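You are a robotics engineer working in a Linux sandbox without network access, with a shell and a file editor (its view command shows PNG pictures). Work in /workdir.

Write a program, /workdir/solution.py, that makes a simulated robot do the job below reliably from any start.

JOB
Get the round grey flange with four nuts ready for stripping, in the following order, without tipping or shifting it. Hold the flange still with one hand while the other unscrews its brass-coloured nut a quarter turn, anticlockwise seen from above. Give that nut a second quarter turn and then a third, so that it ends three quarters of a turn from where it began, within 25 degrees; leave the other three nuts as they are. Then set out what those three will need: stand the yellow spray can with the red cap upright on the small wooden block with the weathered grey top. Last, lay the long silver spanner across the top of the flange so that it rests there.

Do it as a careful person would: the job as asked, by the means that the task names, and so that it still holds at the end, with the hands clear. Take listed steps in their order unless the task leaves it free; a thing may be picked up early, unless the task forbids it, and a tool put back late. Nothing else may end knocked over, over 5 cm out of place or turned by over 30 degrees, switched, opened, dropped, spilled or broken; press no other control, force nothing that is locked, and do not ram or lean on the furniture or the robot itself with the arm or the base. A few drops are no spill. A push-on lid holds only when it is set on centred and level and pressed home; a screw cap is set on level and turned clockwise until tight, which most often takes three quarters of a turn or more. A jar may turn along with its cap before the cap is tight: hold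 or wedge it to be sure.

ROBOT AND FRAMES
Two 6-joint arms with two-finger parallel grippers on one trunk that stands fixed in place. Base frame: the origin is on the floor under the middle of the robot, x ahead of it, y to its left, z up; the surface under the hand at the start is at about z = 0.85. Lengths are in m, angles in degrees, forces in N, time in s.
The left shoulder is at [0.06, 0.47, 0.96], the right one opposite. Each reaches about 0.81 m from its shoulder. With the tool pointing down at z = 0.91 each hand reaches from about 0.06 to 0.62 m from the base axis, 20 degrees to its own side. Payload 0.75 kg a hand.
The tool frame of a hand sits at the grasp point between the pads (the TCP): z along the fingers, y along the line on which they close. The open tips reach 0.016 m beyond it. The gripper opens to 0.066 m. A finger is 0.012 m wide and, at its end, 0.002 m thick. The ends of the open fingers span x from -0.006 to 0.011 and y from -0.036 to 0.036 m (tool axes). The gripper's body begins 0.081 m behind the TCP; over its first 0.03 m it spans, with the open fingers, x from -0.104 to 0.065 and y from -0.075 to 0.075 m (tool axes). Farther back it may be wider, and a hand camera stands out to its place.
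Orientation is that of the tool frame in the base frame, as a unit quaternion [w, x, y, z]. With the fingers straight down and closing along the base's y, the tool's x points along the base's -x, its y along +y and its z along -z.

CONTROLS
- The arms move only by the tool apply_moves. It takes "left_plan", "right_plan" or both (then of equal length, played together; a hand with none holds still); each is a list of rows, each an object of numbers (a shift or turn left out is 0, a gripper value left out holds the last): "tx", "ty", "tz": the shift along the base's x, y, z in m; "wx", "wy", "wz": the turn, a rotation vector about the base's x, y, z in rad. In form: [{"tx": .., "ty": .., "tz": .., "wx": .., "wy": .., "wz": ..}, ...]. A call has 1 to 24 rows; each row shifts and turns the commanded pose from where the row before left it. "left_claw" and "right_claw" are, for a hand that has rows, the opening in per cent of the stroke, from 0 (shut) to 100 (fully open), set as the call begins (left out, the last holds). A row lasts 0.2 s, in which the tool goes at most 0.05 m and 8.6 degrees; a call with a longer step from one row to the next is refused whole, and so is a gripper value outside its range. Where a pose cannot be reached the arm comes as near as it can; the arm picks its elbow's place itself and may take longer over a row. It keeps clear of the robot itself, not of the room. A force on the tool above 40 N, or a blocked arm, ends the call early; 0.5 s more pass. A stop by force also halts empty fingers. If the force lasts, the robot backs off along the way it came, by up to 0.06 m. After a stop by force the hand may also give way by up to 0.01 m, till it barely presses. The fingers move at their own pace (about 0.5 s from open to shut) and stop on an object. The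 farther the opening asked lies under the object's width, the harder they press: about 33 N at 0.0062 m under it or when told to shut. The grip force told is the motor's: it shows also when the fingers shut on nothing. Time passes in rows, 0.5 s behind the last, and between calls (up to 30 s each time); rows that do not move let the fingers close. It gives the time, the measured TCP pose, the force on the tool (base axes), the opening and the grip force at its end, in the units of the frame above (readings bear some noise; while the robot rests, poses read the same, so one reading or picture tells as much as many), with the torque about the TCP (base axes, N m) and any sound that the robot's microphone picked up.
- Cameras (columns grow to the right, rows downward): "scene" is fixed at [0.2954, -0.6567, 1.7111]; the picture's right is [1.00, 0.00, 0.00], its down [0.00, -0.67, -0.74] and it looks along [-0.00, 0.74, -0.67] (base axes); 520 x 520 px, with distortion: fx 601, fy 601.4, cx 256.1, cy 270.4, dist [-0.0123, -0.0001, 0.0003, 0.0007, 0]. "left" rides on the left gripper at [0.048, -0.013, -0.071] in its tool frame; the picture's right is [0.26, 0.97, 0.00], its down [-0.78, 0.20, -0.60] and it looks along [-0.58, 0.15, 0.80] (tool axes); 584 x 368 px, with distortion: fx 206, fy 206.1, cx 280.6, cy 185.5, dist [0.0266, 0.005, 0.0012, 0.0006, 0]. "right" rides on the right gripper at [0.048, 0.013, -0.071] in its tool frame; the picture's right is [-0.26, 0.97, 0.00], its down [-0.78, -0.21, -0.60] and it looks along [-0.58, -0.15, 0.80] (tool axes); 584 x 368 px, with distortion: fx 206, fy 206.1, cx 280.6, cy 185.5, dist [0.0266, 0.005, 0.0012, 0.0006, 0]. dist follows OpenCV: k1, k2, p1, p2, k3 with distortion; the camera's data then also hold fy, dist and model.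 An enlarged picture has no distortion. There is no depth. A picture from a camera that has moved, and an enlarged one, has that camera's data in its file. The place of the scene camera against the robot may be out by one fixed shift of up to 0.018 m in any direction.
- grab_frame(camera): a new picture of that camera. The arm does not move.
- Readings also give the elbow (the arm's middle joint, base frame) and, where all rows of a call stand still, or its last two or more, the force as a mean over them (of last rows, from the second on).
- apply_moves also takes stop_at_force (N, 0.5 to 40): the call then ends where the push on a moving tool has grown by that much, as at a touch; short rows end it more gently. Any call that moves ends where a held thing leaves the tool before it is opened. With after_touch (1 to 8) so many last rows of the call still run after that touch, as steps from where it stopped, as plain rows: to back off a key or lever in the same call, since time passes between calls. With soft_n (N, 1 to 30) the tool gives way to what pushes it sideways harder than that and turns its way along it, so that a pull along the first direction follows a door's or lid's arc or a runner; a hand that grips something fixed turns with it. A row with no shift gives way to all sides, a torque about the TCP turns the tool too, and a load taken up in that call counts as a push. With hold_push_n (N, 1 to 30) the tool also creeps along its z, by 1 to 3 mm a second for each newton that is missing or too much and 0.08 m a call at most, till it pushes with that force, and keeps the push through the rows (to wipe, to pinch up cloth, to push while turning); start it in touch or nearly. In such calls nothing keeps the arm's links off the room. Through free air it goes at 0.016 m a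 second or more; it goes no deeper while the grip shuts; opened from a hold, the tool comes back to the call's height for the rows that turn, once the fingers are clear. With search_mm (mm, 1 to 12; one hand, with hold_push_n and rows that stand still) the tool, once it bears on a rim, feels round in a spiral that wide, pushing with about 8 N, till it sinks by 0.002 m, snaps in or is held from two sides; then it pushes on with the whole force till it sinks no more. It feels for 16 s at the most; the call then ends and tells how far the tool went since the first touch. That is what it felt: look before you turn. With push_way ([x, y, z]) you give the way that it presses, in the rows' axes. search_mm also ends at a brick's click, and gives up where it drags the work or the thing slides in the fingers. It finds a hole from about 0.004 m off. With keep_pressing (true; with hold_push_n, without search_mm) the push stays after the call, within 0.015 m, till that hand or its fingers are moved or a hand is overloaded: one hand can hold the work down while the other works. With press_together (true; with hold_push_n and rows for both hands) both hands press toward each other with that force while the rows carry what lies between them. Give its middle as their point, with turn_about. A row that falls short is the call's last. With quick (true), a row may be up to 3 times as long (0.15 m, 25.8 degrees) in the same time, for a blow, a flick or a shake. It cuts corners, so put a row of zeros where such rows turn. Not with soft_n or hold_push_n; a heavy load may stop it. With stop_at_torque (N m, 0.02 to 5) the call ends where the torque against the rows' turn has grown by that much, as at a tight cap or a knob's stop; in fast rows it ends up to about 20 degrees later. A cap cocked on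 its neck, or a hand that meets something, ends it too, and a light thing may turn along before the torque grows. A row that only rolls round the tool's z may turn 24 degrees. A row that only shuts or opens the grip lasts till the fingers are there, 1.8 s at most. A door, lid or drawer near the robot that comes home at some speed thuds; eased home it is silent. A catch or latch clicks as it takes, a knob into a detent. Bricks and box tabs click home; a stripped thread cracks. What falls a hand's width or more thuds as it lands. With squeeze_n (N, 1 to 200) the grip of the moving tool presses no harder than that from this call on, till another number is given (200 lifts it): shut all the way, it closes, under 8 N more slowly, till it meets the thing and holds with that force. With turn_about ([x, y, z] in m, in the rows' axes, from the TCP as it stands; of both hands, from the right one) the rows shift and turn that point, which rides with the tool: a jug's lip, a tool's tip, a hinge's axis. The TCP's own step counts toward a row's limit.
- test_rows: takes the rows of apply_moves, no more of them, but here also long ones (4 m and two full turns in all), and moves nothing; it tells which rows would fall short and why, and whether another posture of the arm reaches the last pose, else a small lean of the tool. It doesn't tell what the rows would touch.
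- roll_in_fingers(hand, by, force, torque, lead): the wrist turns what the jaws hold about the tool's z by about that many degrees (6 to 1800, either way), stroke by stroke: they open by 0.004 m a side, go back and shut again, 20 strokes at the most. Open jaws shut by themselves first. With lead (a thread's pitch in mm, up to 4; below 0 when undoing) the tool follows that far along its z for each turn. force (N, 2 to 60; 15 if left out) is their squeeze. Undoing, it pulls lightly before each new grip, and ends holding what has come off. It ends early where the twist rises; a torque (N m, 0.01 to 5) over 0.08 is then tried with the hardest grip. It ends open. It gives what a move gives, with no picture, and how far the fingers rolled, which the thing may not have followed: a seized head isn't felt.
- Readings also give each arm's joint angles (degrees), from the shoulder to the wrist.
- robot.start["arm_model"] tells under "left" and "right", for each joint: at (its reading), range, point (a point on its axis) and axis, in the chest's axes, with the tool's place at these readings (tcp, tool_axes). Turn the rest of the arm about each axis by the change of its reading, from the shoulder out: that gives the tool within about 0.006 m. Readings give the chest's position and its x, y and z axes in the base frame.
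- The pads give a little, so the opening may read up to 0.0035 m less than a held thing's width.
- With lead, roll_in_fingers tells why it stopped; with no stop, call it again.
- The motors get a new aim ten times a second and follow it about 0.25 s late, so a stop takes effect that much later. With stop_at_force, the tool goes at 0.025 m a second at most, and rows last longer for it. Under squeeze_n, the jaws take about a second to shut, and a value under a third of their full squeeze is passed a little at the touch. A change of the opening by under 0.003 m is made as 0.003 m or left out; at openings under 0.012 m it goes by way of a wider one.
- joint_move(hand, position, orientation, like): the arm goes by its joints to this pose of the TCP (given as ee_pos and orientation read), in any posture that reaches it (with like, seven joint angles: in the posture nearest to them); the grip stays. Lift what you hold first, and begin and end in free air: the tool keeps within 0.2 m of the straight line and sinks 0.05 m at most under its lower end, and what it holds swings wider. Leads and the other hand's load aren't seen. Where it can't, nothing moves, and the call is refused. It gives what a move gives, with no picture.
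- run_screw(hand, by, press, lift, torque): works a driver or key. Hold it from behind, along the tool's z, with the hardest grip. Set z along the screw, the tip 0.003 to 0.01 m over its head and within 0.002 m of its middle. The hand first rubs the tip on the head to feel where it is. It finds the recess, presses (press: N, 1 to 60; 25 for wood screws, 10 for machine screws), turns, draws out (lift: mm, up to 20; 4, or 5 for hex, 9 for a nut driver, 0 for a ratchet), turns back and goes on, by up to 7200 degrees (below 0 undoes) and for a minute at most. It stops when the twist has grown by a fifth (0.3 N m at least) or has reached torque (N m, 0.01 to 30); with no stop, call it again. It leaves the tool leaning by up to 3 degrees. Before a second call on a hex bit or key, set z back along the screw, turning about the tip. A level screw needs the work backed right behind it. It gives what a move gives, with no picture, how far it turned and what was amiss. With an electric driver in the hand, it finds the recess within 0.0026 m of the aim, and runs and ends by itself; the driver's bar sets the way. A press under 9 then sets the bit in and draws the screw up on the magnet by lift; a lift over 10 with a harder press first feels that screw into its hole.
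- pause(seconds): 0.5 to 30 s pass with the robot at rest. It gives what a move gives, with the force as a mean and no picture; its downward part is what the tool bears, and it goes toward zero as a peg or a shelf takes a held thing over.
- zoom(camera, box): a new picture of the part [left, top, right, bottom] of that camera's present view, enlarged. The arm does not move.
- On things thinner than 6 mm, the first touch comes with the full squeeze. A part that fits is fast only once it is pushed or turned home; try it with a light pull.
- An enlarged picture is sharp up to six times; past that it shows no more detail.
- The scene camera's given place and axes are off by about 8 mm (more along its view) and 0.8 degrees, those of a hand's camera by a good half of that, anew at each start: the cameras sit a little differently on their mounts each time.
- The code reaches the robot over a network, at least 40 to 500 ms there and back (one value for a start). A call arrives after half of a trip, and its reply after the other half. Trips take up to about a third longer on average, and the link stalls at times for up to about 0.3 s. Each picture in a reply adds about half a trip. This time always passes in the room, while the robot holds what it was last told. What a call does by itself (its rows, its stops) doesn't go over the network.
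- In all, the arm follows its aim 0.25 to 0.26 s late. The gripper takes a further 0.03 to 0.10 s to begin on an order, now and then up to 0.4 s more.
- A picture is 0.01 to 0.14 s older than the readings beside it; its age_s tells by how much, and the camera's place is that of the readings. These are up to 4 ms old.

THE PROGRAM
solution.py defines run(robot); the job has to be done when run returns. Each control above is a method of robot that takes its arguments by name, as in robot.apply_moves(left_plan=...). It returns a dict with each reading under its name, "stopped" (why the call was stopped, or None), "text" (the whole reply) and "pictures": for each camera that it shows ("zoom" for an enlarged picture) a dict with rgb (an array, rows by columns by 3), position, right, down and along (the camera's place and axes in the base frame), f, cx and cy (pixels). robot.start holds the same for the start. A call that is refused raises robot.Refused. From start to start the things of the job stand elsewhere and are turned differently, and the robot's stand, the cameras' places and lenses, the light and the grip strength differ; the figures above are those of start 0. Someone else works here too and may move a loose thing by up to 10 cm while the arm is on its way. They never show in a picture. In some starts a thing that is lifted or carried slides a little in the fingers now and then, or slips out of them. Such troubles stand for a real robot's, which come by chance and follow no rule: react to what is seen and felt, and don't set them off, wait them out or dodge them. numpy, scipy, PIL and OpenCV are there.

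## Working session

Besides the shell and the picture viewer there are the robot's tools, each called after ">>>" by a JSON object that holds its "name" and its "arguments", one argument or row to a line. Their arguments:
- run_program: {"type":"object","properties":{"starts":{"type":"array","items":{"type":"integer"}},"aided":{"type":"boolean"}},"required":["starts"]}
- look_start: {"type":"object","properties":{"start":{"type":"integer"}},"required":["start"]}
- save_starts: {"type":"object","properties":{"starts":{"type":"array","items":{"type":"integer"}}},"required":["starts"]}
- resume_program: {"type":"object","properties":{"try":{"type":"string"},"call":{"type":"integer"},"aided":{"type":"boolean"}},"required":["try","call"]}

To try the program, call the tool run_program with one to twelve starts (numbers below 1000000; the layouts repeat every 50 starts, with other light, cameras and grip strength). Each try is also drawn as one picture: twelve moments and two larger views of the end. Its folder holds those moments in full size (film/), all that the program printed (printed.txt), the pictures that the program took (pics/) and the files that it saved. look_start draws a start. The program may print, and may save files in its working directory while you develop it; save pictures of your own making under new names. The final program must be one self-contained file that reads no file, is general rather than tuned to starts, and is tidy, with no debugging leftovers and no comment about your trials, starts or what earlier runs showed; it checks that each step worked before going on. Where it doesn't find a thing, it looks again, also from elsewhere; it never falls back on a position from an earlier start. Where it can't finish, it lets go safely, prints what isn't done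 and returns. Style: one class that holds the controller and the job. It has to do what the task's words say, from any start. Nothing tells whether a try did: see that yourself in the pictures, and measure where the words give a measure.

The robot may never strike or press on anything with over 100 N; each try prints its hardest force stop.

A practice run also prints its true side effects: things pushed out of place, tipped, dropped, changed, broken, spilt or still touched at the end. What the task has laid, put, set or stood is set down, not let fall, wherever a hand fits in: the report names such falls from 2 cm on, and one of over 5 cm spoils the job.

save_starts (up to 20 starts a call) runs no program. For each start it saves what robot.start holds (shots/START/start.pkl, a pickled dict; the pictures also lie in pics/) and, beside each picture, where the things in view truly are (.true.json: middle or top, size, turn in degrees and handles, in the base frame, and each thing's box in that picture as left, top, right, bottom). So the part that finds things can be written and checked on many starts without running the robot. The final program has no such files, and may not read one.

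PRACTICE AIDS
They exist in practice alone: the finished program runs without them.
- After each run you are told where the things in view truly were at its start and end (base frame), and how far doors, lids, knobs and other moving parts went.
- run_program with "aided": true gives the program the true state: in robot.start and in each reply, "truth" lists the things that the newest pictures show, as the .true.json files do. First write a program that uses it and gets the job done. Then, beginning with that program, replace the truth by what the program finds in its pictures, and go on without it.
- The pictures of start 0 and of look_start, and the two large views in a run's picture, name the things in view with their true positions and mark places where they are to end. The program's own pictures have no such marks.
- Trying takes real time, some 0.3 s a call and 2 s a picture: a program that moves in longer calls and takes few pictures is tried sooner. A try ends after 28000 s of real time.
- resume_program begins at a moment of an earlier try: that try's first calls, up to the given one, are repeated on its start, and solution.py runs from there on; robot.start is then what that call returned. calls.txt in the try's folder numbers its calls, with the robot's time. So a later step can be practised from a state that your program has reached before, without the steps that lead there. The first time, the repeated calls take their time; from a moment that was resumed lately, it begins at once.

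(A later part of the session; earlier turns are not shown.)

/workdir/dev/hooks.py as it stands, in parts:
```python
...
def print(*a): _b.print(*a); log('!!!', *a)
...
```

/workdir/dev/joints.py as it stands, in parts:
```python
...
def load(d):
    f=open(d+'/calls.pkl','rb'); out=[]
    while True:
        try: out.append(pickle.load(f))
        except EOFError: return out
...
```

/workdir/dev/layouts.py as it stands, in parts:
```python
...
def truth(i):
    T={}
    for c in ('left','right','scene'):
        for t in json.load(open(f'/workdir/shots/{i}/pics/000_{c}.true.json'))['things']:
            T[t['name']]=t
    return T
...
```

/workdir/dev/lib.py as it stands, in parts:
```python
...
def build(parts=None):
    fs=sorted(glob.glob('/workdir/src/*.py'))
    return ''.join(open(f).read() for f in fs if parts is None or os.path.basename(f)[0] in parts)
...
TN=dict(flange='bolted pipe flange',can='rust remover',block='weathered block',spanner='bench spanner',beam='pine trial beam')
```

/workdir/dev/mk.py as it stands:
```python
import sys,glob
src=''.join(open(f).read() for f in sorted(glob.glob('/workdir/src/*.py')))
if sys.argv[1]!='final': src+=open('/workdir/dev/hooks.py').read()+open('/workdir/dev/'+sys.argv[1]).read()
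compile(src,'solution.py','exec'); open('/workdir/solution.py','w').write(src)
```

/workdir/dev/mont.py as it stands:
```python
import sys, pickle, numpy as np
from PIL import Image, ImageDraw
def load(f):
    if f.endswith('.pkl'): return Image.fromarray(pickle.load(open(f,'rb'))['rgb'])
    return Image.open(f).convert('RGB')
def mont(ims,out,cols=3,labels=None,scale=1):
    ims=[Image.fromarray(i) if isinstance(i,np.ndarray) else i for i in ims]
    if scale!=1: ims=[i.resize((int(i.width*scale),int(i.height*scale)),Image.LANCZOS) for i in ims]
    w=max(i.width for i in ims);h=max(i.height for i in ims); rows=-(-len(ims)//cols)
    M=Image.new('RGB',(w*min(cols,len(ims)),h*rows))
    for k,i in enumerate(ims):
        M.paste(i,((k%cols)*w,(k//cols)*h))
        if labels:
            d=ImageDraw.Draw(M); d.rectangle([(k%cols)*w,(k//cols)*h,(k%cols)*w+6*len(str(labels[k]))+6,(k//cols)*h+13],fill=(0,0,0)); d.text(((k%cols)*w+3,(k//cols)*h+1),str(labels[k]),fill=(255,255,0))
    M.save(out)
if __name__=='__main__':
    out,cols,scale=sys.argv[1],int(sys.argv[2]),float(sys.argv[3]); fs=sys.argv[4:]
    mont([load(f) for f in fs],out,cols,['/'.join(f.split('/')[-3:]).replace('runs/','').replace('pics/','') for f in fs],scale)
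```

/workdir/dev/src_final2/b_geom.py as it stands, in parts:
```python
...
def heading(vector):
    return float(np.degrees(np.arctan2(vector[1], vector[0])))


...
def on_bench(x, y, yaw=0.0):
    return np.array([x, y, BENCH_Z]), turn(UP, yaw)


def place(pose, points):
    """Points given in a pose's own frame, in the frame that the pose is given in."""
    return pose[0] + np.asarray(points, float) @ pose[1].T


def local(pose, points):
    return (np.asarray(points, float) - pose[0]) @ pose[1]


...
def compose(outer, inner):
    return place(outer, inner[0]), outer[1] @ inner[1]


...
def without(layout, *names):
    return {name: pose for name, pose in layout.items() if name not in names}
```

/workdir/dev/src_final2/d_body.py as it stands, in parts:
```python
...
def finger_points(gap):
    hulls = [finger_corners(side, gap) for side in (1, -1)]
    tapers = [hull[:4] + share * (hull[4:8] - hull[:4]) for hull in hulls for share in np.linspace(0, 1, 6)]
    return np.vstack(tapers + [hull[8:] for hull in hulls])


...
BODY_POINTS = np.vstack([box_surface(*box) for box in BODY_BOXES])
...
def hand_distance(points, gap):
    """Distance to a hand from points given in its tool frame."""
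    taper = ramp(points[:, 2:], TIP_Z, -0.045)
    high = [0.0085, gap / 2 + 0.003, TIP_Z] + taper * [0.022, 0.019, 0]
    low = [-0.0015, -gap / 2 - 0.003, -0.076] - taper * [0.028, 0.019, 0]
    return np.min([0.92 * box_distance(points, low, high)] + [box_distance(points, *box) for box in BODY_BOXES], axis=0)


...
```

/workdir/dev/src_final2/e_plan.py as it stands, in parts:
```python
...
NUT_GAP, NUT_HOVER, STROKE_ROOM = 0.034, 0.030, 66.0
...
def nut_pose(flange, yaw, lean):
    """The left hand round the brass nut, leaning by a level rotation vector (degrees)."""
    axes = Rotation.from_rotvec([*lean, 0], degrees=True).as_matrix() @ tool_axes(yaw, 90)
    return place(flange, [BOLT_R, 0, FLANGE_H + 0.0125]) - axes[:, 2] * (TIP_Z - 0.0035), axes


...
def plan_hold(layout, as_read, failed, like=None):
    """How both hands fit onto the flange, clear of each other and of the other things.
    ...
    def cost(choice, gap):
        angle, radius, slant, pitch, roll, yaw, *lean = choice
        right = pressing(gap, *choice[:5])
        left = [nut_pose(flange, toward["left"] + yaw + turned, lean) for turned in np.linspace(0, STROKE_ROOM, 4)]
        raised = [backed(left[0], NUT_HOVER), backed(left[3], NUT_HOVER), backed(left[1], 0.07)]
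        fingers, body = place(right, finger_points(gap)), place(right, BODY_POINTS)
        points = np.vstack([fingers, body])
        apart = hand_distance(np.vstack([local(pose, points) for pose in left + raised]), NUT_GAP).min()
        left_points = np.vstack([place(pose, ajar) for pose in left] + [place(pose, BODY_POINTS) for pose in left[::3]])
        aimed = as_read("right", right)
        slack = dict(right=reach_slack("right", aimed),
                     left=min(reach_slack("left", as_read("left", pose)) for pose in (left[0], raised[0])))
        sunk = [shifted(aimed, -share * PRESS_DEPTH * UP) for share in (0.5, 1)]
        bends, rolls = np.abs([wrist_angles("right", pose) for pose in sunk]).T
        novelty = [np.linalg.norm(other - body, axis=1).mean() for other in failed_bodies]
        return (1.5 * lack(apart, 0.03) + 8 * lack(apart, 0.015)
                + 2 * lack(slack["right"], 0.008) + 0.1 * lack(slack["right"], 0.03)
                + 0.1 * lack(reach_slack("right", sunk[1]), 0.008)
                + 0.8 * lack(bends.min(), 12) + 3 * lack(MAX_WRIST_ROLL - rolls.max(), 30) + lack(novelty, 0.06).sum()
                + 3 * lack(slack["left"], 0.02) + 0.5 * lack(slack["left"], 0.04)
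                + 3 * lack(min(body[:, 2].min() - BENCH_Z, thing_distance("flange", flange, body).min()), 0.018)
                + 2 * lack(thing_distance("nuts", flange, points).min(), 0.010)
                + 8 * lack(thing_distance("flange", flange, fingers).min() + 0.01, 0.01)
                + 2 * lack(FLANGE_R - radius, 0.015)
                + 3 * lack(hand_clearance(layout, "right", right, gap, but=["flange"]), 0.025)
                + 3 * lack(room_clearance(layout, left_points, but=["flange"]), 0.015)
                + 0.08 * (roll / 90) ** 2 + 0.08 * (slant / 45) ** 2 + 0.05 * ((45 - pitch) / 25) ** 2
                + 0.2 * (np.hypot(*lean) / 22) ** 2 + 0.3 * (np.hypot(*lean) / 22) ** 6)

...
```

>>> {"name": "run_program", "arguments": {
  "starts": [1188,866,702],
  "aided": true
}}

```text
start 1188: the program ran to its end; ended at 192 s after 132 calls; force stops 0; side effects: none; picture: runs/048_start1188/film.png
truly, at the start (base frame, m): bolted pipe flange middle [0.499, 0.144, 0.867], turned -56.0 degrees; brass flange nut middle [0.509, 0.197, 0.896], turned to 1080.0 degrees (shut 0.0, open 1440.0); rust remover middle [0.352, -0.27, 0.967], turned 159.0 degrees; weathered block middle [0.267, -0.133, 0.87], turned 160.0 degrees; bench spanner middle [0.415, 0.438, 0.853], turned -76.0 degrees; zinc flange nut middle [0.446, 0.154, 0.891], turned to -0.0 degrees (shut 0.0, open 1440.0); nut collar middle [0.509, 0.197, 0.89], slid to 0.0053 (shut -0.001, open 0.009); impact wrench socket middle [0.568, -0.622, 1.087], turned to 0.0 degrees (shut 0.0, open 360.0); black flange nut middle [0.489, 0.091, 0.891], turned to -0.0 degrees (shut 0.0, open 1440.0); bracket with rivet middle [0.53, 0.39, 0.885], turned 90.0 degrees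; rusty flange nut middle [0.552, 0.134, 0.891], turned to -0.0 degrees (shut 0.0, open 1440.0); first brass screw middle [0.54, -0.35, 0.931], slid to 0.0 (shut 0.0, open 0.029); trigger middle [0.641, -0.516, 1.029], slid to -0.0 (shut 0.0, open 0.008); second brass screw middle [0.54, -0.27, 0.931], slid to 0.0 (shut 0.0, open 0.029); trigger middle [0.641, -0.624, 1.029], slid to -0.0 (shut 0.0, open 0.008); cordless riveter middle [0.65, -0.515, 1.012], turned -179.0 degrees
truly, at the end (base frame, m): bolted pipe flange middle [0.497, 0.146, 0.867], turned -54.0 degrees; brass flange nut middle [0.505, 0.199, 0.898], turned to 1348.5 degrees (shut 0.0, open 1440.0); rust remover middle [0.352, -0.27, 0.967], turned 159.0 degrees; weathered block middle [0.267, -0.133, 0.87], turned 160.0 degrees; bench spanner middle [0.415, 0.438, 0.853], turned -76.0 degrees; impact wrench socket middle [0.568, -0.622, 1.087], turned to 0.0 degrees (shut 0.0, open 360.0); impact driver chuck middle [0.606, -0.732, 1.087], turned to 0.0 degrees (shut 0.0, open 360.0); bracket with rivet middle [0.53, 0.39, 0.885], turned 90.0 degrees; trigger middle [0.641, -0.516, 1.029], slid to -0.0 (shut 0.0, open 0.008); zinc flange nut middle [0.444, 0.154, 0.891], turned to -0.0 degrees (shut 0.0, open 1440.0); trigger middle [0.641, -0.624, 1.029], slid to -0.0 (shut 0.0, open 0.008); nut collar middle [0.505, 0.199, 0.892], slid to 0.0066 (shut -0.001, open 0.009); nut collar middle [0.444, 0.154, 0.885], slid to -0.0 (shut -0.001, open 0.009); impact wrench middle [0.666, -0.625, 1.019], turned 178.0 degrees; first brass screw middle [0.54, -0.35, 0.931], slid to 0.0 (shut 0.0, open 0.029); cordless riveter middle [0.65, -0.515, 1.012], turned -179.0 degrees
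truly, parts that move: brass flange nut turns from 0 (shut) to 1440 (open) degrees: 1080 at the start, 1079.4 to 1348.5 on the way, 1348.5 at the end; zinc flange nut turns from 0 (shut) to 1440 (open) degrees: -0 at the start, -0 to -0 on the way, -0 at the end; nut collar slides from -1 (shut) to 9 (open) mm: 5.3 at the start, -0 to 6.6 on the way, -0 at the end; impact wrench socket turns from 0 (shut) to 360 (open) degrees: 0 at the start, 0 to 0 on the way, 0 at the end; black flange nut turns from 0 (shut) to 1440 (open) degrees: -0 at the start, -0 to -0 on the way, -0 at the end; rusty flange nut turns from 0 (shut) to 1440 (open) degrees: -0 at the start, -0 to -0 on the way, -0 at the end; first brass screw slides from 0 (shut) to 29 (open) mm: 0 at the start, 0 to 0 on the way, 0 at the end; trigger slides from 0 (shut) to 8 (open) mm: -0 at the start, -0 to -0 on the way, -0 at the end
nut True 271 creep [-2 2] 2.0

start 866: the program ran to its end; ended at 281 s after 168 calls; force stops 0; side effects: none; picture: runs/048_start866/film.png
truly, at the start (base frame, m): bolted pipe flange middle [0.562, 0.113, 0.867], turned -12.0 degrees; brass flange nut middle [0.533, 0.158, 0.896], turned to 1080.0 degrees (shut 0.0, open 1440.0); rust remover middle [0.463, -0.224, 0.967], turned 116.0 degrees; weathered block middle [0.332, -0.227, 0.87], turned -111.0 degrees; bench spanner middle [0.315, 0.237, 0.853], turned -98.0 degrees; outer nail middle [0.59, -0.08, 0.93], slid to 0.0 (shut 0.0, open 0.03); inner nail middle [0.59, -0.15, 0.93], slid to 0.0 (shut 0.0, open 0.03); zinc flange nut middle [0.517, 0.084, 0.891], turned to -0.0 degrees (shut 0.0, open 1440.0); nut collar middle [0.517, 0.084, 0.885], slid to -0.0 (shut -0.001,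 open 0.009); terminal board middle [0.57, 0.72, 0.863], turned 90.0 degrees; black screw middle [0.59, -0.24, 0.902], slid to 0.029 (shut 0.0, open 0.029); cable splice middle [0.56, 0.52, 0.857], turned 90.0 degrees; pine trial beam middle [0.59, -0.24, 0.885], turned 90.0 degrees; second brass screw middle [0.59, -0.32, 0.931], slid to 0.0 (shut 0.0, open 0.029)
truly, at the end (base frame, m): bolted pipe flange middle [0.562, 0.113, 0.867], turned -12.0 degrees; brass flange nut middle [0.533, 0.158, 0.898], turned to 1348.6 degrees (shut 0.0, open 1440.0); rust remover middle [0.463, -0.224, 0.967], turned 116.0 degrees; weathered block middle [0.332, -0.227, 0.87], turned -111.0 degrees; bench spanner middle [0.315, 0.237, 0.853], turned -98.0 degrees; impact wrench socket middle [0.618, -0.672, 1.087], turned to 0.0 degrees (shut 0.0, open 360.0); first brass screw middle [0.59, -0.4, 0.931], slid to 0.0 (shut 0.0, open 0.029); trigger middle [0.691, -0.566, 1.029], slid to -0.0 (shut 0.0, open 0.008); impact driver chuck middle [0.656, -0.782, 1.087], turned to 0.0 degrees (shut 0.0, open 360.0); trigger middle [0.691, -0.674, 1.029], slid to -0.0 (shut 0.0, open 0.008); bracket with rivet middle [0.58, 0.34, 0.885], turned 90.0 degrees; nut collar middle [0.533, 0.158, 0.892], slid to 0.0066 (shut -0.001, open 0.009); cable splice middle [0.56, 0.52, 0.857], turned 90.0 degrees; cordless riveter middle [0.7, -0.565, 1.012], turned -179.0 degrees; second brass screw middle [0.59, -0.32, 0.931], slid to 0.0 (shut 0.0, open 0.029); impact wrench middle [0.716, -0.675, 1.019], turned 178.0 degrees
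truly, parts that move: brass flange nut turns from 0 (shut) to 1440 (open) degrees: 1080 at the start, 1079.1 to 1348.6 on the way, 1348.6 at the end; outer nail slides from 0 (shut) to 30 (open) mm: 0 at the start, 0 to 0 on the way, 0 at the end; inner nail slides from 0 (shut) to 30 (open) mm: 0 at the start, 0 to 0 on the way, 0 at the end; zinc flange nut turns from 0 (shut) to 1440 (open) degrees: -0 at the start, -0 to -0 on the way, -0 at the end; nut collar slides from -1 (shut) to 9 (open) mm: -0 at the start, -0 to 6.6 on the way, 6.6 at the end; black screw slides from 0 (shut) to 29 (open) mm: 29 at the start, 29 to 29 on the way, 29 at the end; second brass screw slides from 0 (shut) to 29 (open) mm: 0 at the start, 0 to 0 on the way, 0 at the end; first brass screw slides from 0 (shut) to 29 (open) mm: 0 at the start, 0 to 0 on the way, 0 at the end
nut True 271 creep [0 0] 0.0

start 702: the program ran to its end; ended at 220 s after 158 calls; force stops 0; side effects: none; picture: runs/048_start702/film.png
truly, at the start (base frame, m): bolted pipe flange middle [0.49, 0.148, 0.867], turned -120.0 degrees; brass flange nut middle [0.542, 0.162, 0.896], turned to 1080.0 degrees (shut 0.0, open 1440.0); rust remover middle [0.335, -0.303, 0.967], turned -4.0 degrees; weathered block middle [0.262, -0.039, 0.87], turned -119.0 degrees; bench spanner middle [0.304, 0.401, 0.853], turned 50.0 degrees; black flange nut middle [0.438, 0.134, 0.891], turned to -0.0 degrees (shut 0.0, open 1440.0); outer nail middle [0.54, -0.03, 0.93], slid to 0.0 (shut 0.0, open 0.03); inner nail middle [0.54, -0.1, 0.93], slid to 0.0 (shut 0.0, open 0.03); nut collar middle [0.438, 0.134, 0.885], slid to -0.0 (shut -0.001, open 0.009); zinc flange nut middle [0.476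, 0.2, 0.891], turned to -0.0 degrees (shut 0.0, open 1440.0); nut collar middle [0.476, 0.2, 0.885], slid to -0.0 (shut -0.001, open 0.009); rusty flange nut middle [0.504, 0.096, 0.891], turned to -0.0 degrees (shut 0.0, open 1440.0); nut collar middle [0.504, 0.096, 0.885], slid to -0.0 (shut -0.001, open 0.009); black screw middle [0.54, -0.19, 0.902], slid to 0.029 (shut 0.0, open 0.029); pine trial beam middle [0.54, -0.19, 0.885], turned 90.0 degrees; nut collar middle [0.542, 0.162, 0.89], slid to 0.0053 (shut -0.001, open 0.009)
truly, at the end (base frame, m): bolted pipe flange middle [0.49, 0.149, 0.867], turned -120.0 degrees; brass flange nut middle [0.542, 0.163, 0.898], turned to 1347.0 degrees (shut 0.0, open 1440.0); rust remover middle [0.335, -0.303, 0.967], turned -4.0 degrees; weathered block middle [0.262, -0.039, 0.87], turned -119.0 degrees; bench spanner middle [0.304, 0.401, 0.853], turned 50.0 degrees; impact wrench socket middle [0.568, -0.622, 1.087], turned to 0.0 degrees (shut 0.0, open 360.0); impact driver chuck middle [0.606, -0.732, 1.087], turned to 0.0 degrees (shut 0.0, open 360.0); trigger middle [0.641, -0.624, 1.029], slid to -0.0 (shut 0.0, open 0.008); zinc flange nut middle [0.476, 0.201, 0.891], turned to -0.0 degrees (shut 0.0, open 1440.0); nut collar middle [0.476, 0.201, 0.885], slid to -0.0 (shut -0.001, open 0.009); bracket with rivet middle [0.53, 0.39, 0.885], turned 90.0 degrees; impact wrench middle [0.666, -0.625, 1.019], turned 178.0 degrees; first brass screw middle [0.54, -0.35, 0.931], slid to 0.0 (shut 0.0, open 0.029); cordless riveter middle [0.65, -0.515, 1.012], turned -179.0 degrees; black flange nut middle [0.438, 0.134, 0.891], turned to -0.0 degrees (shut 0.0, open 1440.0); cordless drill chuck middle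 [0.586, -0.838, 1.087], turned to 0.0 degrees (shut 0.0, open 360.0)
truly, parts that move: brass flange nut turns from 0 (shut) to 1440 (open) degrees: 1080 at the start, 1079.6 to 1347 on the way, 1347 at the end; black flange nut turns from 0 (shut) to 1440 (open) degrees: -0 at the start, -0 to -0 on the way, -0 at the end; outer nail slides from 0 (shut) to 30 (open) mm: 0 at the start, 0 to 0 on the way, 0 at the end; inner nail slides from 0 (shut) to 30 (open) mm: 0 at the start, 0 to 0 on the way, 0 at the end; nut collar slides from -1 (shut) to 9 (open) mm: -0 at the start, -0 to 6.5 on the way, -0 at the end; zinc flange nut turns from 0 (shut) to 1440 (open) degrees: -0 at the start, -0 to -0 on the way, -0 at the end; rusty flange nut turns from 0 (shut) to 1440 (open) degrees: -0 at the start, -0 to -0 on the way, -0 at the end; black screw slides from 0 (shut) to 29 (open) mm: 29 at the start, 29 to 29 on the way, 29 at the end
nut True 268 creep [0 1] 0.0
```

```bash
cd /workdir && python3 dev/mk.py final && md5sum solution.py && for s in 1188 866 702; do echo $s; grep -nE "FLANGE|plan_hold|hold miss" runs/048_start$s/log.txt | cut -c1-200; done
```

```text
68ac689cec9ba380b937767708525080  solution.py
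1188
1:  = FLANGE (0.499, 0.144, -56.0)
47:  > plan_hold () -> (2.88e-06, ([-55.1 33.5 51.0] yaw 154.8 tilt 135.0), 0, [-0.0004 -0.0003], 31.84, [-6.5905  0.0595  0.0007 44.9946  0.     68.4355 -0.0004 -0.0003])
70:  = hold miss [2.7 1.4 1.3] tip r [56.0 1.4] slack [54.0]
110:  = FLANGE (0.498, 0.145, -55.0)
147:  = FLANGE (0.498, 0.146, -54.0)
149:  = FLANGE (0.497, 0.146, -54.0)
866
1:  = FLANGE (0.562, 0.113, -12.0)
49:  > plan_hold () -> (0.02635, ([-29.7 59.5 50.4] yaw 92.4 tilt 129.2), 0, [-4.6242 -4.6777], -23.12, [11.5144  0.06   -8.0788 39.2093  3.9127 11.9072 -4.6242 -4.6777])
71:  = hold miss [1.1 2.9 2.1] tip r [57.5 2.1] slack [44.2]
702
1:  = FLANGE (0.49, 0.148, -120.0)
48:  > plan_hold () -> (0.01926, ([-57.0 -32.4 50.8] yaw -139.3 tilt 132.9), 0, [-3.5825 -5.402 ], -13.57, [-11.8811   0.06     0.2416  42.9341   0.0141  22.6624  -3.5825  -5.402 ])
70:  = hold miss [1.5 3.4 0.9] tip r [55.6 1.0] slack [57.5]
230:  = FLANGE (0.49, 0.149, -120.0)
```

```bash
cd /workdir && sed -n 60,200p runs/048_start1188/log.txt | grep -vE "^\s+v[0-9]|> best_fit|> face_brass|> fit |> fit_nut|> level |skew" | cut -c1-165 | sed -e 's/ 0N o/ o/' | head -95
```

```text
  > settle (right, 0.004, 0.008, 4) -> True
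  > level_on_flange (right) -> True
#23 t66 R2 [461.4 90.5 919.4] cmd [-0.9 0.4 -10.6] 0d err [0.7 -0.9 -0.5] rot 0.4 F [2 3 6] gap 0.0 24N o [1153.5] 1 
  > settle (right, 0.002, 0.007, 6) -> True
== press_flange
#24 t70 R14 hold_push_n=6 keep_pressing=True [462.9 92.4 907.4] cmd [0.0 0.0 0.0] 0d err [1.5 1.9 -12.0] rot 1.1 F [5 8 10] gap 0.0 23N o [1153.7] 2 
#25 t73 R14 hold_push_n=6 keep_pressing=True [463.4 92.8 907.3] cmd [0.0 0.0 0.0] 0d err [0.5 0.4 -0.1] rot 1.5 F [-1 -1 10] gap 0.0 24N o [1153.8] 1 
  = hold miss [2.7 1.4 1.3] tip r [56.0 1.4] slack [54.0]
#26 t74 L1 left_claw=51.5 [308.4 378.6 1153.8] cmd [0.0 0.0 0.0] 0d err [-0.1 0.0 0.0] rot 0.7 F [4 -1 2] gap 34.0 o [907.3] 10 
#27 t79 L24 [511.8 192.9 1003.7] cmd [204.5 -185.7 -148.2] 74d err [-1.1 -0.0 -1.9] rot 0.8 F [-23 16 -9] gap 34.0 o [907.3] 10 
  = turned 0.0 truth 0.0 nut in tool [5.4 1.3 104.1]
== stroke
#30 t81 L5 [505.9 189.1 940.8] cmd [-4.9 -4.1 -46.3] 17d err [-1.0 0.3 -16.6] rot 1.9 F [22 -15 3] gap 34.0 o [907.3] 10 
  > settle (left, 0.004, 0.008, 4) -> True
  = turned 0.2 truth 0.0 nut in tool [-3.4 0.0 41.7]
#33 t83 L2 [506.4 190.4 928.8] cmd [1.5 2.1 -11.2] 1d err [-1.0 -0.8 -0.8] rot 2.1 F [22 -16 2] gap 34.0 o [907.3] 10 
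  > settle (left, 0.003, 0.009, 4) -> True
#34 t84 L3 [506.5 192.2 915.6] cmd [1.0 0.8 -15.7] 0d err [-0.9 1.0 2.5] rot 1.7 F [18 -13 2] gap 34.0 o [907.3] 10 
#35 t85 L2 [507.1 191.8 911.9] cmd [0.9 -1.0 -7.2] 0d err [-0.3 0.6 3.5] rot 1.5 F [17 -10 3] gap 34.0 o [907.3] 10 
#36 t86 L2 [507.7 191.3 909.9] cmd [0.3 -0.6 -4.8] 0d err [0.3 0.1 2.8] rot 1.1 F [15 -8 3] gap 34.0 o [907.3] 9 
#37 t87 L2 [508.4 191.0 909.7] cmd [-0.3 -0.1 -3.5] 0d err [1.0 -0.2 3.3] rot 0.9 F [9 -6 3] gap 34.0 o [907.3] 10 
#38 t88 L2 [507.2 191.7 904.9] cmd [-1.0 0.2 -3.3] 0d err [-0.2 0.5 -1.5] rot 1.1 F [13 -9 3] gap 34.0 o [907.3] 10 
  > settle (left, 0.002, 0.0033) -> True
  = turned -0.0 truth 0.0 nut in tool [-1.1 0.4 5.8]
  > settle (left, 0.0025, 0.0033) -> True
#40 t89 L1 left_claw=0.0 [507.1 191.2 904.8] cmd [0.0 0.0 0.0] 0d err [-0.1 -0.5 -0.1] rot 0.9 F [-8 5 -1] gap 18.8 30N o [907.4] 10 
#41 t91 L7 [507.5 190.9 905.0] cmd [0.0 0.0 0.0] 33d err [0.4 -0.3 0.2] rot 1.0 F [12 -6 0] gap 18.8 30N o [907.4] 10 
#42 t92 L1 left_claw=51.5 [506.0 192.5 905.3] cmd [0.0 0.0 0.0] 0d err [-1.5 1.6 0.3] rot 1.5 F [-5 4 -2] gap 33.8 o [907.3] 10 
  = turned 32.0 truth 31.8 nut in tool [0.1 -0.1 6.0]
== stroke
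  > settle (left, 0.0025, 0.0033) -> True
  = FLANGE (0.498, 0.145, -55.0)
#44 t93 L1 left_claw=0.0 [506.8 192.2 905.4] cmd [0.0 0.0 0.0] 0d err [0.8 -0.3 0.1] rot 1.3 F [-1 0 -1] gap 18.8 30N o [907.3] 10 
#45 t95 L6 [506.8 192.1 905.6] cmd [0.0 0.0 0.0] 28d err [0.0 -0.1 0.2] rot 1.4 F [-12 9 -3] gap 18.8 30N o [907.4] 11 
#46 t96 L1 left_claw=51.5 [505.8 193.1 906.8] cmd [0.0 0.0 0.0] 0d err [-1.0 1.0 1.2] rot 1.8 F [-13 10 -4] gap 33.8 o [907.3] 10 
  = turned 60.0 truth 59.5 nut in tool [0.6 1.3 7.4]
== stroke
#48 t98 L3 [506.7 192.7 929.4] cmd [0.0 0.0 18.0] 2d err [0.9 -0.4 4.6] rot 1.0 F [-18 13 -4] gap 33.8 o [907.3] 10 
#49 t100 L11 [503.7 191.4 918.5] cmd [-2.3 -0.1 6.9] 61d err [-0.7 -1.2 -17.8] rot 2.1 F [22 -15 0] gap 33.8 o [907.3] 10 
#50 t101 L3 [504.8 191.3 934.0] cmd [0.7 1.2 17.8] 0d err [0.4 -1.3 -2.3] rot 2.3 F [-2 0 -8] gap 33.8 o [907.3] 11 
  > settle (left, 0.004, 0.008, 4) -> True
  = turned 59.6 truth 59.5 nut in tool [-2.6 -0.2 34.6]
  > settle (left, 0.003, 0.009, 4) -> True
#53 t103 L3 [507.5 192.2 924.9] cmd [1.1 1.2 -18.9] 1d err [1.6 -0.3 9.8] rot 1.4 F [16 -12 2] gap 33.8 o [907.3] 10 
#54 t104 L3 [504.1 194.4 908.1] cmd [-1.6 0.3 -13.0] 0d err [-1.8 1.9 -3.8] rot 1.8 F [19 -12 2] gap 33.8 o [907.3] 10 
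#55 t105 L2 [505.5 193.5 909.8] cmd [1.8 -1.9 -1.5] 0d err [-0.4 1.0 3.2] rot 1.3 F [-9 6 -6] gap 33.8 o [907.3] 11 
  > settle (left, 0.002, 0.0033) -> True
  = turned 60.5 truth 59.5 nut in tool [-1.1 -0.5 10.4]
  > settle (left, 0.0025, 0.0033) -> True
#57 t106 L1 left_claw=0.0 [505.8 192.5 910.3] cmd [0.0 0.0 0.0] 0d err [0.3 -1.0 0.5] rot 1.2 F [-12 8 -2] gap 18.8 30N o [907.4] 11 
#58 t108 L6 [505.9 192.1 910.6] cmd [0.0 0.0 0.0] 30d err [0.1 -0.4 0.3] rot 1.5 F [-19 11 -7] gap 18.8 30N o [907.4] 10 
#59 t109 L1 left_claw=51.5 [505.9 192.3 910.7] cmd [0.0 0.0 0.0] 0d err [0.0 0.2 0.1] rot 1.4 F [6 -5 -2] gap 33.8 o [907.3] 10 
  = turned 88.2 truth 88.0 nut in tool [-0.8 1.6 11.1]
== stroke
#61 t110 L2 [505.8 193.4 906.8] cmd [-1.2 1.7 -3.8] 1d err [1.1 -0.6 -0.1] rot 1.6 F [16 -11 2] gap 33.8 o [907.3] 10 
  > settle (left, 0.0025, 0.0033) -> True
  = FLANGE (0.498, 0.146, -54.0)
#62 t111 L1 left_claw=0.0 [506.0 193.2 906.3] cmd [0.0 0.0 0.0] 0d err [0.2 -0.2 -0.5] rot 1.5 F [9 -6 -0] gap 18.9 30N o [907.3] 10 
  = FLANGE (0.497, 0.146, -54.0)
#63 t113 L6 [505.2 193.6 906.4] cmd [0.0 0.0 0.0] 32d err [-0.8 0.4 0.1] rot 2.0 F [-16 12 -8] gap 18.8 30N o [907.4] 9 
#64 t114 L1 left_claw=51.5 [504.2 194.2 907.7] cmd [0.0 0.0 0.0] 0d err [-1.0 0.6 1.3] rot 2.2 F [-3 2 -3] gap 33.8 o [907.3] 9 
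  = turned 118.8 truth 118.5 nut in tool [0.9 1.3 8.0]
== stroke
#66 t115 L3 [506.2 193.5 934.5] cmd [0.0 0.0 18.0] 2d err [2.0 -0.7 8.8] rot 1.3 F [-20 14 -5] gap 33.8 o [907.3] 10 
#67 t118 L11 [501.6 193.1 919.9] cmd [-3.4 -0.0 2.1] 61d err [-1.2 -0.4 -16.7] rot 1.9 F [22 -15 1] gap 33.8 o [907.3] 10 
#68 t119 L3 [501.8 194.4 932.7] cmd [1.2 0.4 16.7] 0d err [-1.0 0.9 -3.9] rot 2.2 F [-1 0 -9] gap 33.8 o [907.3] 10 
  > settle (left, 0.004, 0.008, 4) -> True
  = turned 119.5 truth 118.5 nut in tool [-3.0 -2.5 33.3]
#71 t121 L2 [505.1 193.3 937.9] cmd [2.8 -0.6 -4.2] 2d err [0.5 -0.5 9.4] rot 1.4 F [-9 4 -7] gap 33.8 o [907.3] 10 
#72 t122 L2 [505.2 193.3 932.1] cmd [-0.5 0.5 -9.3] 0d err [0.6 -0.5 3.5] rot 1.2 F [15 -10 3] gap 33.8 o [907.3] 10 
  > settle (left, 0.003, 0.009, 4) -> True
#73 t123 L3 [505.0 193.6 917.7] cmd [-0.6 0.5 -17.8] 0d err [0.4 -0.2 3.4] rot 0.8 F [9 -6 4] gap 33.8 o [907.3] 9 
#74 t124 L2 [505.5 193.3 914.3] cmd [-0.4 0.2 -8.4] 0d err [0.9 -0.5 5.0] rot 0.5 F [8 -5 6] gap 33.8 o [907.3] 10 
#75 t125 L2 [505.1 193.2 908.4] cmd [-0.9 0.5 -6.2] 0d err [0.5 -0.6 0.3] rot 0.4 F [7 -5 5] gap 33.8 o [907.3] 10 
  > settle (left, 0.002, 0.0033) -> True
  = turned 119.8 truth 118.5 nut in tool [-0.7 1.7 9.0]
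  > settle (left, 0.0025, 0.0033) -> True
#77 t126 L1 left_claw=0.0 [505.1 193.3 908.2] cmd [0.0 0.0 0.0] 0d err [0.0 0.1 -0.2] rot 0.4 F [2 -1 4] gap 18.8 30N o [907.3] 10 
#78 t128 L7 [505.2 193.1 908.4] cmd [0.0 0.0 0.0] 33d err [0.1 -0.2 0.2] rot 0.7 F [8 -5 5] gap 18.8 30N o [907.3] 11 
#79 t129 L1 left_claw=51.5 [505.0 193.5 908.2] cmd [0.0 0.0 0.0] 0d err [-0.2 0.4 -0.2] rot 0.5 F [2 -1 2] gap 33.8 o [907.3] 9 
  = turned 151.8 truth 151.2 nut in tool [-0.1 1.9 8.7]
== stroke
  > settle (left, 0.0025, 0.0033) -> True
#81 t130 L1 left_claw=0.0 [504.9 193.7 908.2] cmd [0.0 0.0 0.0] 0d err [-0.1 0.2 0.0] rot 0.7 F [-9 6 -1] gap 18.8 30N o [907.3] 10 
#82 t132 L6 [504.7 193.7 908.4] cmd [0.0 0.0 0.0] 28d err [-0.2 0.0 0.2] rot 0.9 F [-12 8 0] gap 18.8 30N o [907.4] 10 
#83 t133 L1 left_claw=51.5 [503.9 194.5 908.2] cmd [0.0 0.0 0.0] 0d err [-0.8 0.8 -0.2] rot 1.0 F [-4 3 0] gap 33.8 o [907.3] 9 
  = turned 181.4 truth 179.0 nut in tool [0.5 1.7 8.6]
== stroke
#85 t134 L3 [503.5 195.9 924.6] cmd [0.0 0.0 18.0] 1d err [-0.4 1.4 -1.6] rot 1.4 F [-17 12 -4] gap 33.8 o [907.3] 10 
#86 t136 L3 [504.1 195.0 934.8] cmd [0.5 -1.9 11.9] 0d err [0.1 1.0 -1.7] rot 1.4 F [-18 12 -4] gap 33.8 o [907.3] 10 
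#87 t138 L11 [501.6 191.9 926.0] cmd [-1.9 -1.0 1.7] 59d err [-0.6 -2.1 -10.5] rot 1.6 F [13 -10 1] gap 33.8 o [907.3] 10 
#88 t139 L2 [500.2 194.4 928.6] cmd [0.6 2.1 10.5] 0d err [-2.0 0.4 -7.9] rot 2.4 F [-1 0 -9] gap 33.8 o [907.3] 10 
  > settle (left, 0.004, 0.008, 4) -> True
```

```bash
cd /workdir && cat > dev/t_creep2.py <<'E'
import glob,pickle,re,numpy as np,sys
rows=[]
for d in sorted(glob.glob('/workdir/runs/0*_start*')):
    if int(d.split('/')[-1][:3])<int(sys.argv[1]): continue
    fs=sorted(glob.glob(d+'/v*.pkl'))
    if len(fs)<2: continue
    L=open(d+'/log.txt').read()
    if L.count('= turned')<10: continue
    a,b=[pickle.load(open(f,'rb'))['truth'].get('bolted pipe flange') for f in (fs[0],fs[-1])]
    m=re.findall(r'plan_hold \(\) -> \((\S+), \(.*?\), (\S+), \[(.*?)\], (\S+?)[,)]',L)
    if not(a and b and m): continue
    c=np.array(a['centre'][:2]); r=c-[0.06,0.47]; az=np.degrees(np.arctan2(r[1],r[0])); r/=np.linalg.norm(r)
    dlt=(np.array(b['centre'][:2])-c)*1000
    y=float(m[-1][3])-az
    s=np.mean(np.abs(np.sin(np.radians(y+np.linspace(0,45,10)))))
    rows.append((s,y,np.linalg.norm(dlt),dlt@r,dlt@[-r[1],r[0]],b['yaw']-a['yaw'],d.split('/')[-1]))
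rows.sort(); A=np.array([r[:6] for r in rows])
for lo,hi in ((0,.35),(.35,.6),(.6,.85),(.85,1.01)):
    k=(A[:,0]>=lo)&(A[:,0]<hi)
    if k.any(): print(f'sin {lo}-{hi} n={k.sum()} mean {A[k,2].mean():.2f} max {A[k,2].max():.1f} radial {A[k,3].mean():.2f} tang {A[k,4].mean():.2f}')
for r in rows:
    if r[2]>1.5: print(' '.join(f'{x:.2f}' for x in r[:6]),r[6])
E
python3 dev/t_creep2.py 19
```

```text
sin 0-0.35 n=24 mean 0.43 max 1.4 radial -0.09 tang 0.15
sin 0.35-0.6 n=8 mean 0.58 max 2.2 radial -0.49 tang 0.27
sin 0.6-0.85 n=14 mean 2.51 max 9.0 radial -1.26 tang 1.83
sin 0.85-1.01 n=17 mean 1.06 max 2.8 radial -0.68 tang 0.25
0.57 13.46 2.24 -1.95 1.09 2.00 033_start82
0.62 -62.60 9.00 -4.52 7.78 5.00 032_start35
0.65 20.01 4.12 -1.14 3.96 2.00 046_start585
0.67 21.60 7.21 -6.53 3.06 7.00 023_start50
0.71 24.37 3.61 1.59 3.24 -1.00 034_start135
0.71 -69.81 3.61 -3.10 1.83 3.00 024_start73
0.73 26.28 3.16 -0.64 3.10 0.00 033_start35
0.97 68.77 2.24 1.23 1.87 -1.00 033_start85
0.97 68.44 2.83 -2.80 0.41 2.00 048_start1188
```

```bash
cd /workdir && cat dev/t_plan3.py | head -30; cat dev/lib.py | head -30; cat dev/ed.py; nproc; python3 -c "
import pickle; l=pickle.load(open('/workdir/dev/lay.pkl','rb')); print(type(l),len(l)); k=list(l)[0]; print(k, l[k] if isinstance(l,dict) else '')" | cut -c1-600
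```

```text
import t_plan
from t_plan import *
def one(a):
    i,room=a; S.STROKE_ROOM=t_plan.STROKE_ROOM=room
    lay=LAY[i]; t0=time.time(); res=plan_hold(without(lay,'can')); dt=time.time()-t0
    return f'{i:2d} {room} '+report(lay,res)
if __name__=='__main__':
    from multiprocessing import Pool
    for s in Pool(2).imap(one,[(i,r) for i in (14,26,6) for r in (66.,40.,25.)]): print(s,flush=True)
import sys,types,glob,pickle,json,os
sys.path.insert(0,'/workdir/dev')
from mont import mont
def build(parts=None):
    fs=sorted(glob.glob('/workdir/src/*.py'))
    return ''.join(open(f).read() for f in fs if parts is None or os.path.basename(f)[0] in parts)
S=types.ModuleType('S'); exec(compile(build(),'solution','exec'),S.__dict__)
globals().update({k:v for k,v in S.__dict__.items() if not k.startswith('__')})
np.set_printoptions(precision=4,suppress=True,linewidth=200)
def qR(q): return Rotation.from_quat([q[1],q[2],q[3],q[0]]).as_matrix()
def draw(view,outline,pose,im=None,col=(255,0,255),k=1):
    if im is None:
        im=view['rgb'].copy()
        if k!=1: im=cv2.resize(im,None,fx=k,fy=k,interpolation=cv2.INTER_CUBIC)
    e=outline(local(pose,view['position']))
    for u in (project(view,place(pose,e[:,:3]))+.5)*k-.5:
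        if abs(u).max()<5000: cv2.circle(im,(int(round(u[0]*16)),int(round(u[1]*16))),14,col,-1,cv2.LINE_AA,4)
    return im
TN=dict(flange='bolted pipe flange',can='rust remover',block='weathered block',spanner='bench spanner',beam='pine trial beam')
class Ed:
    def __init__(s,p): s.p='/workdir/'+p; s.s=open(s.p).read()
    def rep(s,a,b,cnt=1):
        assert s.s.count(a)==cnt,(s.s.count(a),a); s.s=s.s.replace(a,b); open(s.p,'w').write(s.s); return s
2
<class 'dict'> 35
0 {'flange': (array([0.567, 0.163, 0.85 ]), array([[ 0.95630476, -0.2923717 ,  0.        ],
       [ 0.2923717 ,  0.95630476,  0.        ],
       [ 0.        ,  0.        ,  1.        ]])), 'can': (array([ 0.29 , -0.157,  0.85 ]), array([[-0.5591929 ,  0.82903757,  0.        ],
       [-0.82903757, -0.5591929 ,  0.        ],
       [ 0.        ,  0.        ,  1.        ]])), 'block': (array([ 0.377, -0.007,  0.85 ]), array([[ 0.37460659, -0.92718385,  0.        ],
       [ 0.92718385,  0.37460659,  0.        ],
       [ 0.        ,  0.        ,  1.        ]])), 'spanner': (array([0.397, 0.29 , 0.85 ]), array([[ 0.2419219 ,  0.97029573,  0.        ],
       [-0.97029573,  0.2419219 ,  0.        ],
       [ 0.        ,  0.        ,  1.        ]])), 'beam': (array([ 0.54, -0.19,  0.85]), array([[ 2.22044605e-16, -1.00000000e+00,  0.00000000e+00],
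       [ 1.00000000e+00,  2.22044605e-16,  0.00000000e+00],
       [ 0.00000000e+00,  0.00000000e+00,  1.00000000e+00]]))}
```

```bash
cd /workdir && cat dev/t_plan.py; cat dev/layouts.py | head -30; ls shots | wc -l; python3 - <<'E'
import os
print(sorted(set(range(50))-{int(s)%50 for s in os.listdir('/workdir/shots')}))
E
```

```text
from lib import *
from layouts import IDS
import time
LAY=pickle.load(open('/workdir/dev/lay.pkl','rb'))
def report(lay,res):
    cost,rel,gap,lean,yaw,_=res; f=lay['flange']; P=compose(f,rel); z=P[1][:,2]
    tips=place(P,np.vstack([finger_corners(s,gap)[:4] for s in (1,-1)])); tip=tips[tips[:,2].argmin()]; lt=local(f,tip)
    pts=place(P,np.vstack([finger_points(gap),BODY_POINTS]))
    cl={n:thing_distance(n,lay[n],pts).min() for n in ('beam','block')}
    hh=min(hand_distance(local(nut_pose(f,y,lean),pts),NUT_GAP).min() for y in yaw+np.linspace(0,STROKE_ROOM,12))
    pitch=np.degrees(np.arcsin(-z[2])); roll=np.degrees(rotvec(tool_axes(heading(z),pitch).T@P[1]))[2]
    return (f"cost {cost:5.2f} gap {gap*1000:2.0f} r {np.hypot(*lt[:2]):.3f} slant {heading(z)-heading(tip-SHOULDER['right']):3.0f} pitch {pitch:2.0f} roll {roll:3.0f} slack {reach_slack('right',P)*1000:3.0f} bend {wrist_angles('right',shifted(P,-.025*UP))[0]:2.0f} q7 {wrist_angles('right',shifted(P,-.025*UP))[1]:4.0f} bench {(place(P,BODY_POINTS)[:,2].min()-.85)*1000:2.0f} "
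      f"beam {cl['beam']*1000:3.0f} blk {cl['block']*1000:3.0f} can {hand_clearance({'can':lay['can']},'right',P,gap)*1000:3.0f} nuts {thing_distance('nuts',f,pts).min()*1000:2.0f} hands {hh*1000:3.0f} | yaw {yaw:4.0f} lean {np.hypot(*lean):2.0f} slack {reach_slack('left',nut_pose(f,yaw,lean))*1000:2.0f}")
import pickle, json, numpy as np, os, glob
def truth(i):
    T={}
    for c in ('left','right','scene'):
        for t in json.load(open(f'/workdir/shots/{i}/pics/000_{c}.true.json'))['things']:
            T[t['name']]=t
    return T
def start(i): return pickle.load(open(f'/workdir/shots/{i}/start.pkl','rb'))
IDS=sorted(int(os.path.basename(p)) for p in glob.glob('/workdir/shots/*'))
if __name__=='__main__':
  SL=np.array([.06,.47]);SR=np.array([.06,-.47])
  for i in IDS:
    T=truth(i); g=lambda n:np.array(T[n]['centre'][:2]) if n in T else np.full(2,np.nan)
    f,n,c,b,s=[g(k) for k in ['bolted pipe flange','brass flange nut','rust remover','weathered block','bench spanner']]
    N=np.linalg.norm
    u=(f-SR)/N(f-SR); v=np.array([-u[1],u[0]])
    print(f"{i:2d} f{f} DR {N(f-SR):.3f} DL {N(f-SL):.3f} nut L {N(n-SL):.3f} R {N(n-SR):.3f} nut(u,v) {(n-f)@u:6.3f} {(n-f)@v:6.3f}| can r {N(c-SR):.2f} lat {(c-SR)@v:6.3f} | blk R {N(b-SR):.2f} L {N(b-SL):.2f} lat {(b-SR)@v:6.3f} df {N(b-f):.2f} dc {N(b-c):.2f}| sp L {N(s-SL):.2f} df {N(s-f):.2f}| nail {g('outer nail')} {T['bolted pipe flange']['foot_top_z']}")
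175
[45, 46, 47, 48, 49]
```

>>> {"name": "save_starts", "arguments": {
  "starts": [45,46,47,48,49]
}}

```text
shots/45: start.pkl, pics/000_scene.true.json, pics/000_right.true.json, pics/000_left.true.json
shots/46: start.pkl, pics/000_scene.true.json, pics/000_right.true.json, pics/000_left.true.json
shots/47: start.pkl, pics/000_scene.true.json, pics/000_right.true.json, pics/000_left.true.json
shots/48: start.pkl, pics/000_scene.true.json, pics/000_right.true.json, pics/000_left.true.json
shots/49: start.pkl, pics/000_scene.true.json, pics/000_right.true.json, pics/000_left.true.json
```

```bash
cd /workdir/dev && cat > t_tang.py <<'E'
from lib import *
import layouts, t_plan, sys
from t_plan import report
LAY=dict(t_plan.LAY)
def from_truth(i):
    T={}
    for j in layouts.IDS:
        if j%50==i: T.update(layouts.truth(j))
    f,n=T[TN['flange']]['centre'],T['brass flange nut']['centre']
    lay={k:on_bench(*T[v]['centre'][:2],T[v]['yaw']) for k,v in TN.items() if v in T}
    lay['flange']=on_bench(f[0],f[1],heading(np.subtract(n,f)))
    return lay
for i in range(35,50): LAY[i]=from_truth(i)
src=build()
def module(w):
    s=src.replace("                + 0.2 * (np.hypot(*lean) / 22) ** 2 +", f"                + {w} * np.sin(np.radians(yaw + STROKE_ROOM / 2)) ** 2\n                + 0.2 * (np.hypot(*lean) / 22) ** 2 +")
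    M=types.ModuleType('M'); exec(compile(s,'m','exec'),M.__dict__); return M
W=[float(x) for x in sys.argv[1:]]
MS={w:module(w) for w in W}
def one(a):
    i,w=a; lay=LAY[i]; res=tuple(MS[w].plan_hold(without(lay,'can'),lambda h,p:p,[]))
    return i,w,res
if __name__=='__main__':
    from multiprocessing import Pool
    out={}
    for i,w,res in Pool(2).imap(one,[(i,w) for i in range(50) for w in W]): out[i,w]=res
    pickle.dump((LAY,out),open('tang_'+'_'.join(sys.argv[1:])+'.pkl','wb'))
E
time OMP_NUM_THREADS=1 timeout 570 python3 t_tang.py 0 0.2
```

```text
real	9m30.007s
user	0m0.533s
sys	0m0.091s
```

```bash
cd /workdir/dev && pkill -f t_tang.py; OMP_NUM_THREADS=1 python3 t_tang.py 0 0.2
```

```text
Still running in the background as job /tmp/bash_jobs.1000/18db18a1a054 (pid 19054).
```

```bash
ps aux --sort=-%cpu | head -6 | cut -c1-160; ls -la /workdir/dev/tang* 2>/dev/null
```

```text
USER       PID %CPU %MEM    VSZ   RSS TTY      STAT START   TIME COMMAND
root     18031  0.3  0.0      0     0 ?        I    02:10   0:21 [kdamond.0]
root         1  0.2  0.3  67296 15180 ?        S<Ll  2026   5:23 /process_api --firecracker-init --addr 0.0.0.0:2024 --max-ws-buffer-size 32768 --block-local-co
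```

```bash
cd /workdir/dev && cat > t_tang2.py <<'E'
from lib import *
import sys
LAY,out=pickle.load(open(sys.argv[1],'rb')); W=sorted({w for _,w in out})
def d(i,w):
    cost,rel,gap,lean,yaw,ch=out[i,w]; lay=LAY[i]; f=lay['flange']; P=compose(f,rel)
    pts=place(P,np.vstack([finger_points(gap),BODY_POINTS]))
    hh=min(hand_distance(local(nut_pose(f,y,lean),pts),NUT_GAP).min() for y in yaw+np.linspace(0,STROKE_ROOM,12))
    s2=np.sin(np.radians(ch[5]+33))**2
    return s2,f"c{cost-w*s2:4.2f} mid{ch[5]+33:4.0f} ln{np.hypot(*lean):2.0f} hh{hh*1000:3.0f} g{gap*1000:2.0f} p{ch[3]:2.0f} r{ch[4]:3.0f}"
S2={w:[] for w in W}
for i in range(50):
    r=[d(i,w) for w in W]
    for w,x in zip(W,r): S2[w].append(x[0])
    if max(x[0] for x in r)>0.15: print(f'{i:2d}',' | '.join(x[1] for x in r))
for w in W: s=np.array(S2[w]); print(w,'n>0.15',(s>.15).sum(),'n>0.4',(s>.4).sum())
E
python3 t_tang2.py tang_0_0.2.pkl
```

```text
 0 c0.46 mid  75 ln17 hh 32 g62 p29 r 34 | c0.46 mid  -0 ln17 hh 32 g62 p25 r 28
 2 c0.02 mid  57 ln 7 hh 50 g 0 p43 r -0 | c0.03 mid  -0 ln 7 hh 51 g 0 p40 r  0
 5 c0.07 mid  38 ln11 hh 44 g 0 p36 r -1 | c0.07 mid  -0 ln11 hh 48 g 0 p32 r  0
 7 c0.78 mid -97 ln16 hh 15 g 0 p24 r-45 | c0.86 mid   2 ln15 hh 13 g62 p16 r 36
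 8 c0.01 mid  52 ln 4 hh 56 g 0 p40 r -0 | c0.01 mid  -0 ln 4 hh 53 g 0 p40 r -0
 9 c0.03 mid 105 ln 6 hh 29 g 0 p51 r  5 | c0.13 mid  20 ln11 hh 26 g 0 p52 r 38
12 c0.01 mid 100 ln 0 hh 51 g 0 p44 r -3 | c0.01 mid   0 ln 1 hh 50 g 0 p43 r -5
13 c0.01 mid 106 ln 1 hh 48 g 0 p39 r  1 | c0.01 mid   1 ln 1 hh 48 g 0 p37 r  1
14 c2.31 mid   1 ln20 hh 13 g 0 p23 r-44 | c2.38 mid -92 ln21 hh 12 g 0 p25 r 42
15 c0.32 mid 100 ln18 hh 29 g 0 p29 r  1 | c0.34 mid  10 ln18 hh 29 g 0 p27 r  3
16 c0.02 mid 100 ln 6 hh 39 g 0 p42 r  3 | c0.03 mid   6 ln 6 hh 30 g 0 p36 r  1
18 c0.07 mid  24 ln 8 hh 28 g 0 p26 r -1 | c0.07 mid  17 ln 8 hh 28 g 0 p25 r -2
19 c0.03 mid  74 ln 0 hh 77 g 0 p29 r -1 | c0.03 mid   0 ln 0 hh 72 g 0 p33 r-10
20 c0.06 mid  25 ln 9 hh 37 g 0 p32 r -4 | c0.08 mid  -2 ln10 hh 29 g 0 p26 r  1
25 c0.10 mid  40 ln13 hh 42 g 0 p34 r -1 | c0.10 mid   1 ln13 hh 28 g 0 p36 r -9
26 c1.15 mid  42 ln16 hh 29 g 0 p33 r-27 | c1.19 mid  14 ln17 hh 29 g 0 p33 r-27
28 c0.01 mid 109 ln 4 hh 51 g 0 p45 r -0 | c0.01 mid  -0 ln 4 hh 39 g 0 p42 r  0
30 c0.05 mid  87 ln10 hh 44 g 0 p42 r  1 | c0.06 mid   3 ln10 hh 30 g 0 p38 r  1
31 c0.00 mid  86 ln 1 hh 49 g 0 p41 r  1 | c0.01 mid   6 ln 1 hh 32 g 0 p38 r -1
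32 c0.47 mid -41 ln20 hh 34 g 0 p37 r-18 | c0.48 mid  -2 ln20 hh 47 g 0 p35 r-21
33 c0.41 mid -26 ln16 hh 26 g 0 p34 r 91 | c0.41 mid  -2 ln16 hh 26 g 0 p34 r 91
34 c0.02 mid  54 ln 0 hh 67 g 0 p34 r -5 | c0.01 mid  -0 ln 0 hh 69 g 0 p33 r -0
35 c0.89 mid  67 ln22 hh 25 g62 p18 r 68 | c0.91 mid  -1 ln23 hh 25 g62 p17 r 62
37 c0.00 mid  52 ln 1 hh 44 g 0 p43 r -0 | c0.00 mid   0 ln 1 hh 48 g 0 p40 r -0
38 c0.00 mid 102 ln 0 hh 51 g 0 p45 r -0 | c0.00 mid  -0 ln 0 hh 45 g 0 p43 r  0
42 c0.00 mid  65 ln 0 hh 49 g 0 p45 r -0 | c0.00 mid  -0 ln 1 hh 52 g 0 p42 r  0
43 c0.01 mid 106 ln 0 hh 39 g 0 p38 r  2 | c0.02 mid  14 ln 3 hh 30 g 0 p32 r  0
44 c0.39 mid  37 ln15 hh 21 g 0 p29 r-14 | c0.44 mid  -4 ln15 hh 20 g 0 p29 r-17
46 c0.14 mid  73 ln13 hh 29 g 0 p25 r -0 | c0.16 mid  -1 ln12 hh 27 g 0 p28 r-25
47 c0.00 mid  87 ln 0 hh 46 g 0 p38 r  0 | c0.01 mid   6 ln 1 hh 31 g 0 p36 r -0
48 c0.01 mid  55 ln 3 hh 29 g 0 p41 r  3 | c0.04 mid  -0 ln 3 hh 27 g 0 p36 r 24
49 c0.07 mid  42 ln11 hh 44 g 0 p37 r -1 | c0.08 mid   0 ln11 hh 49 g 0 p33 r  0
0.0 n>0.15 31 n>0.4 26
0.2 n>0.15 1 n>0.4 1
```

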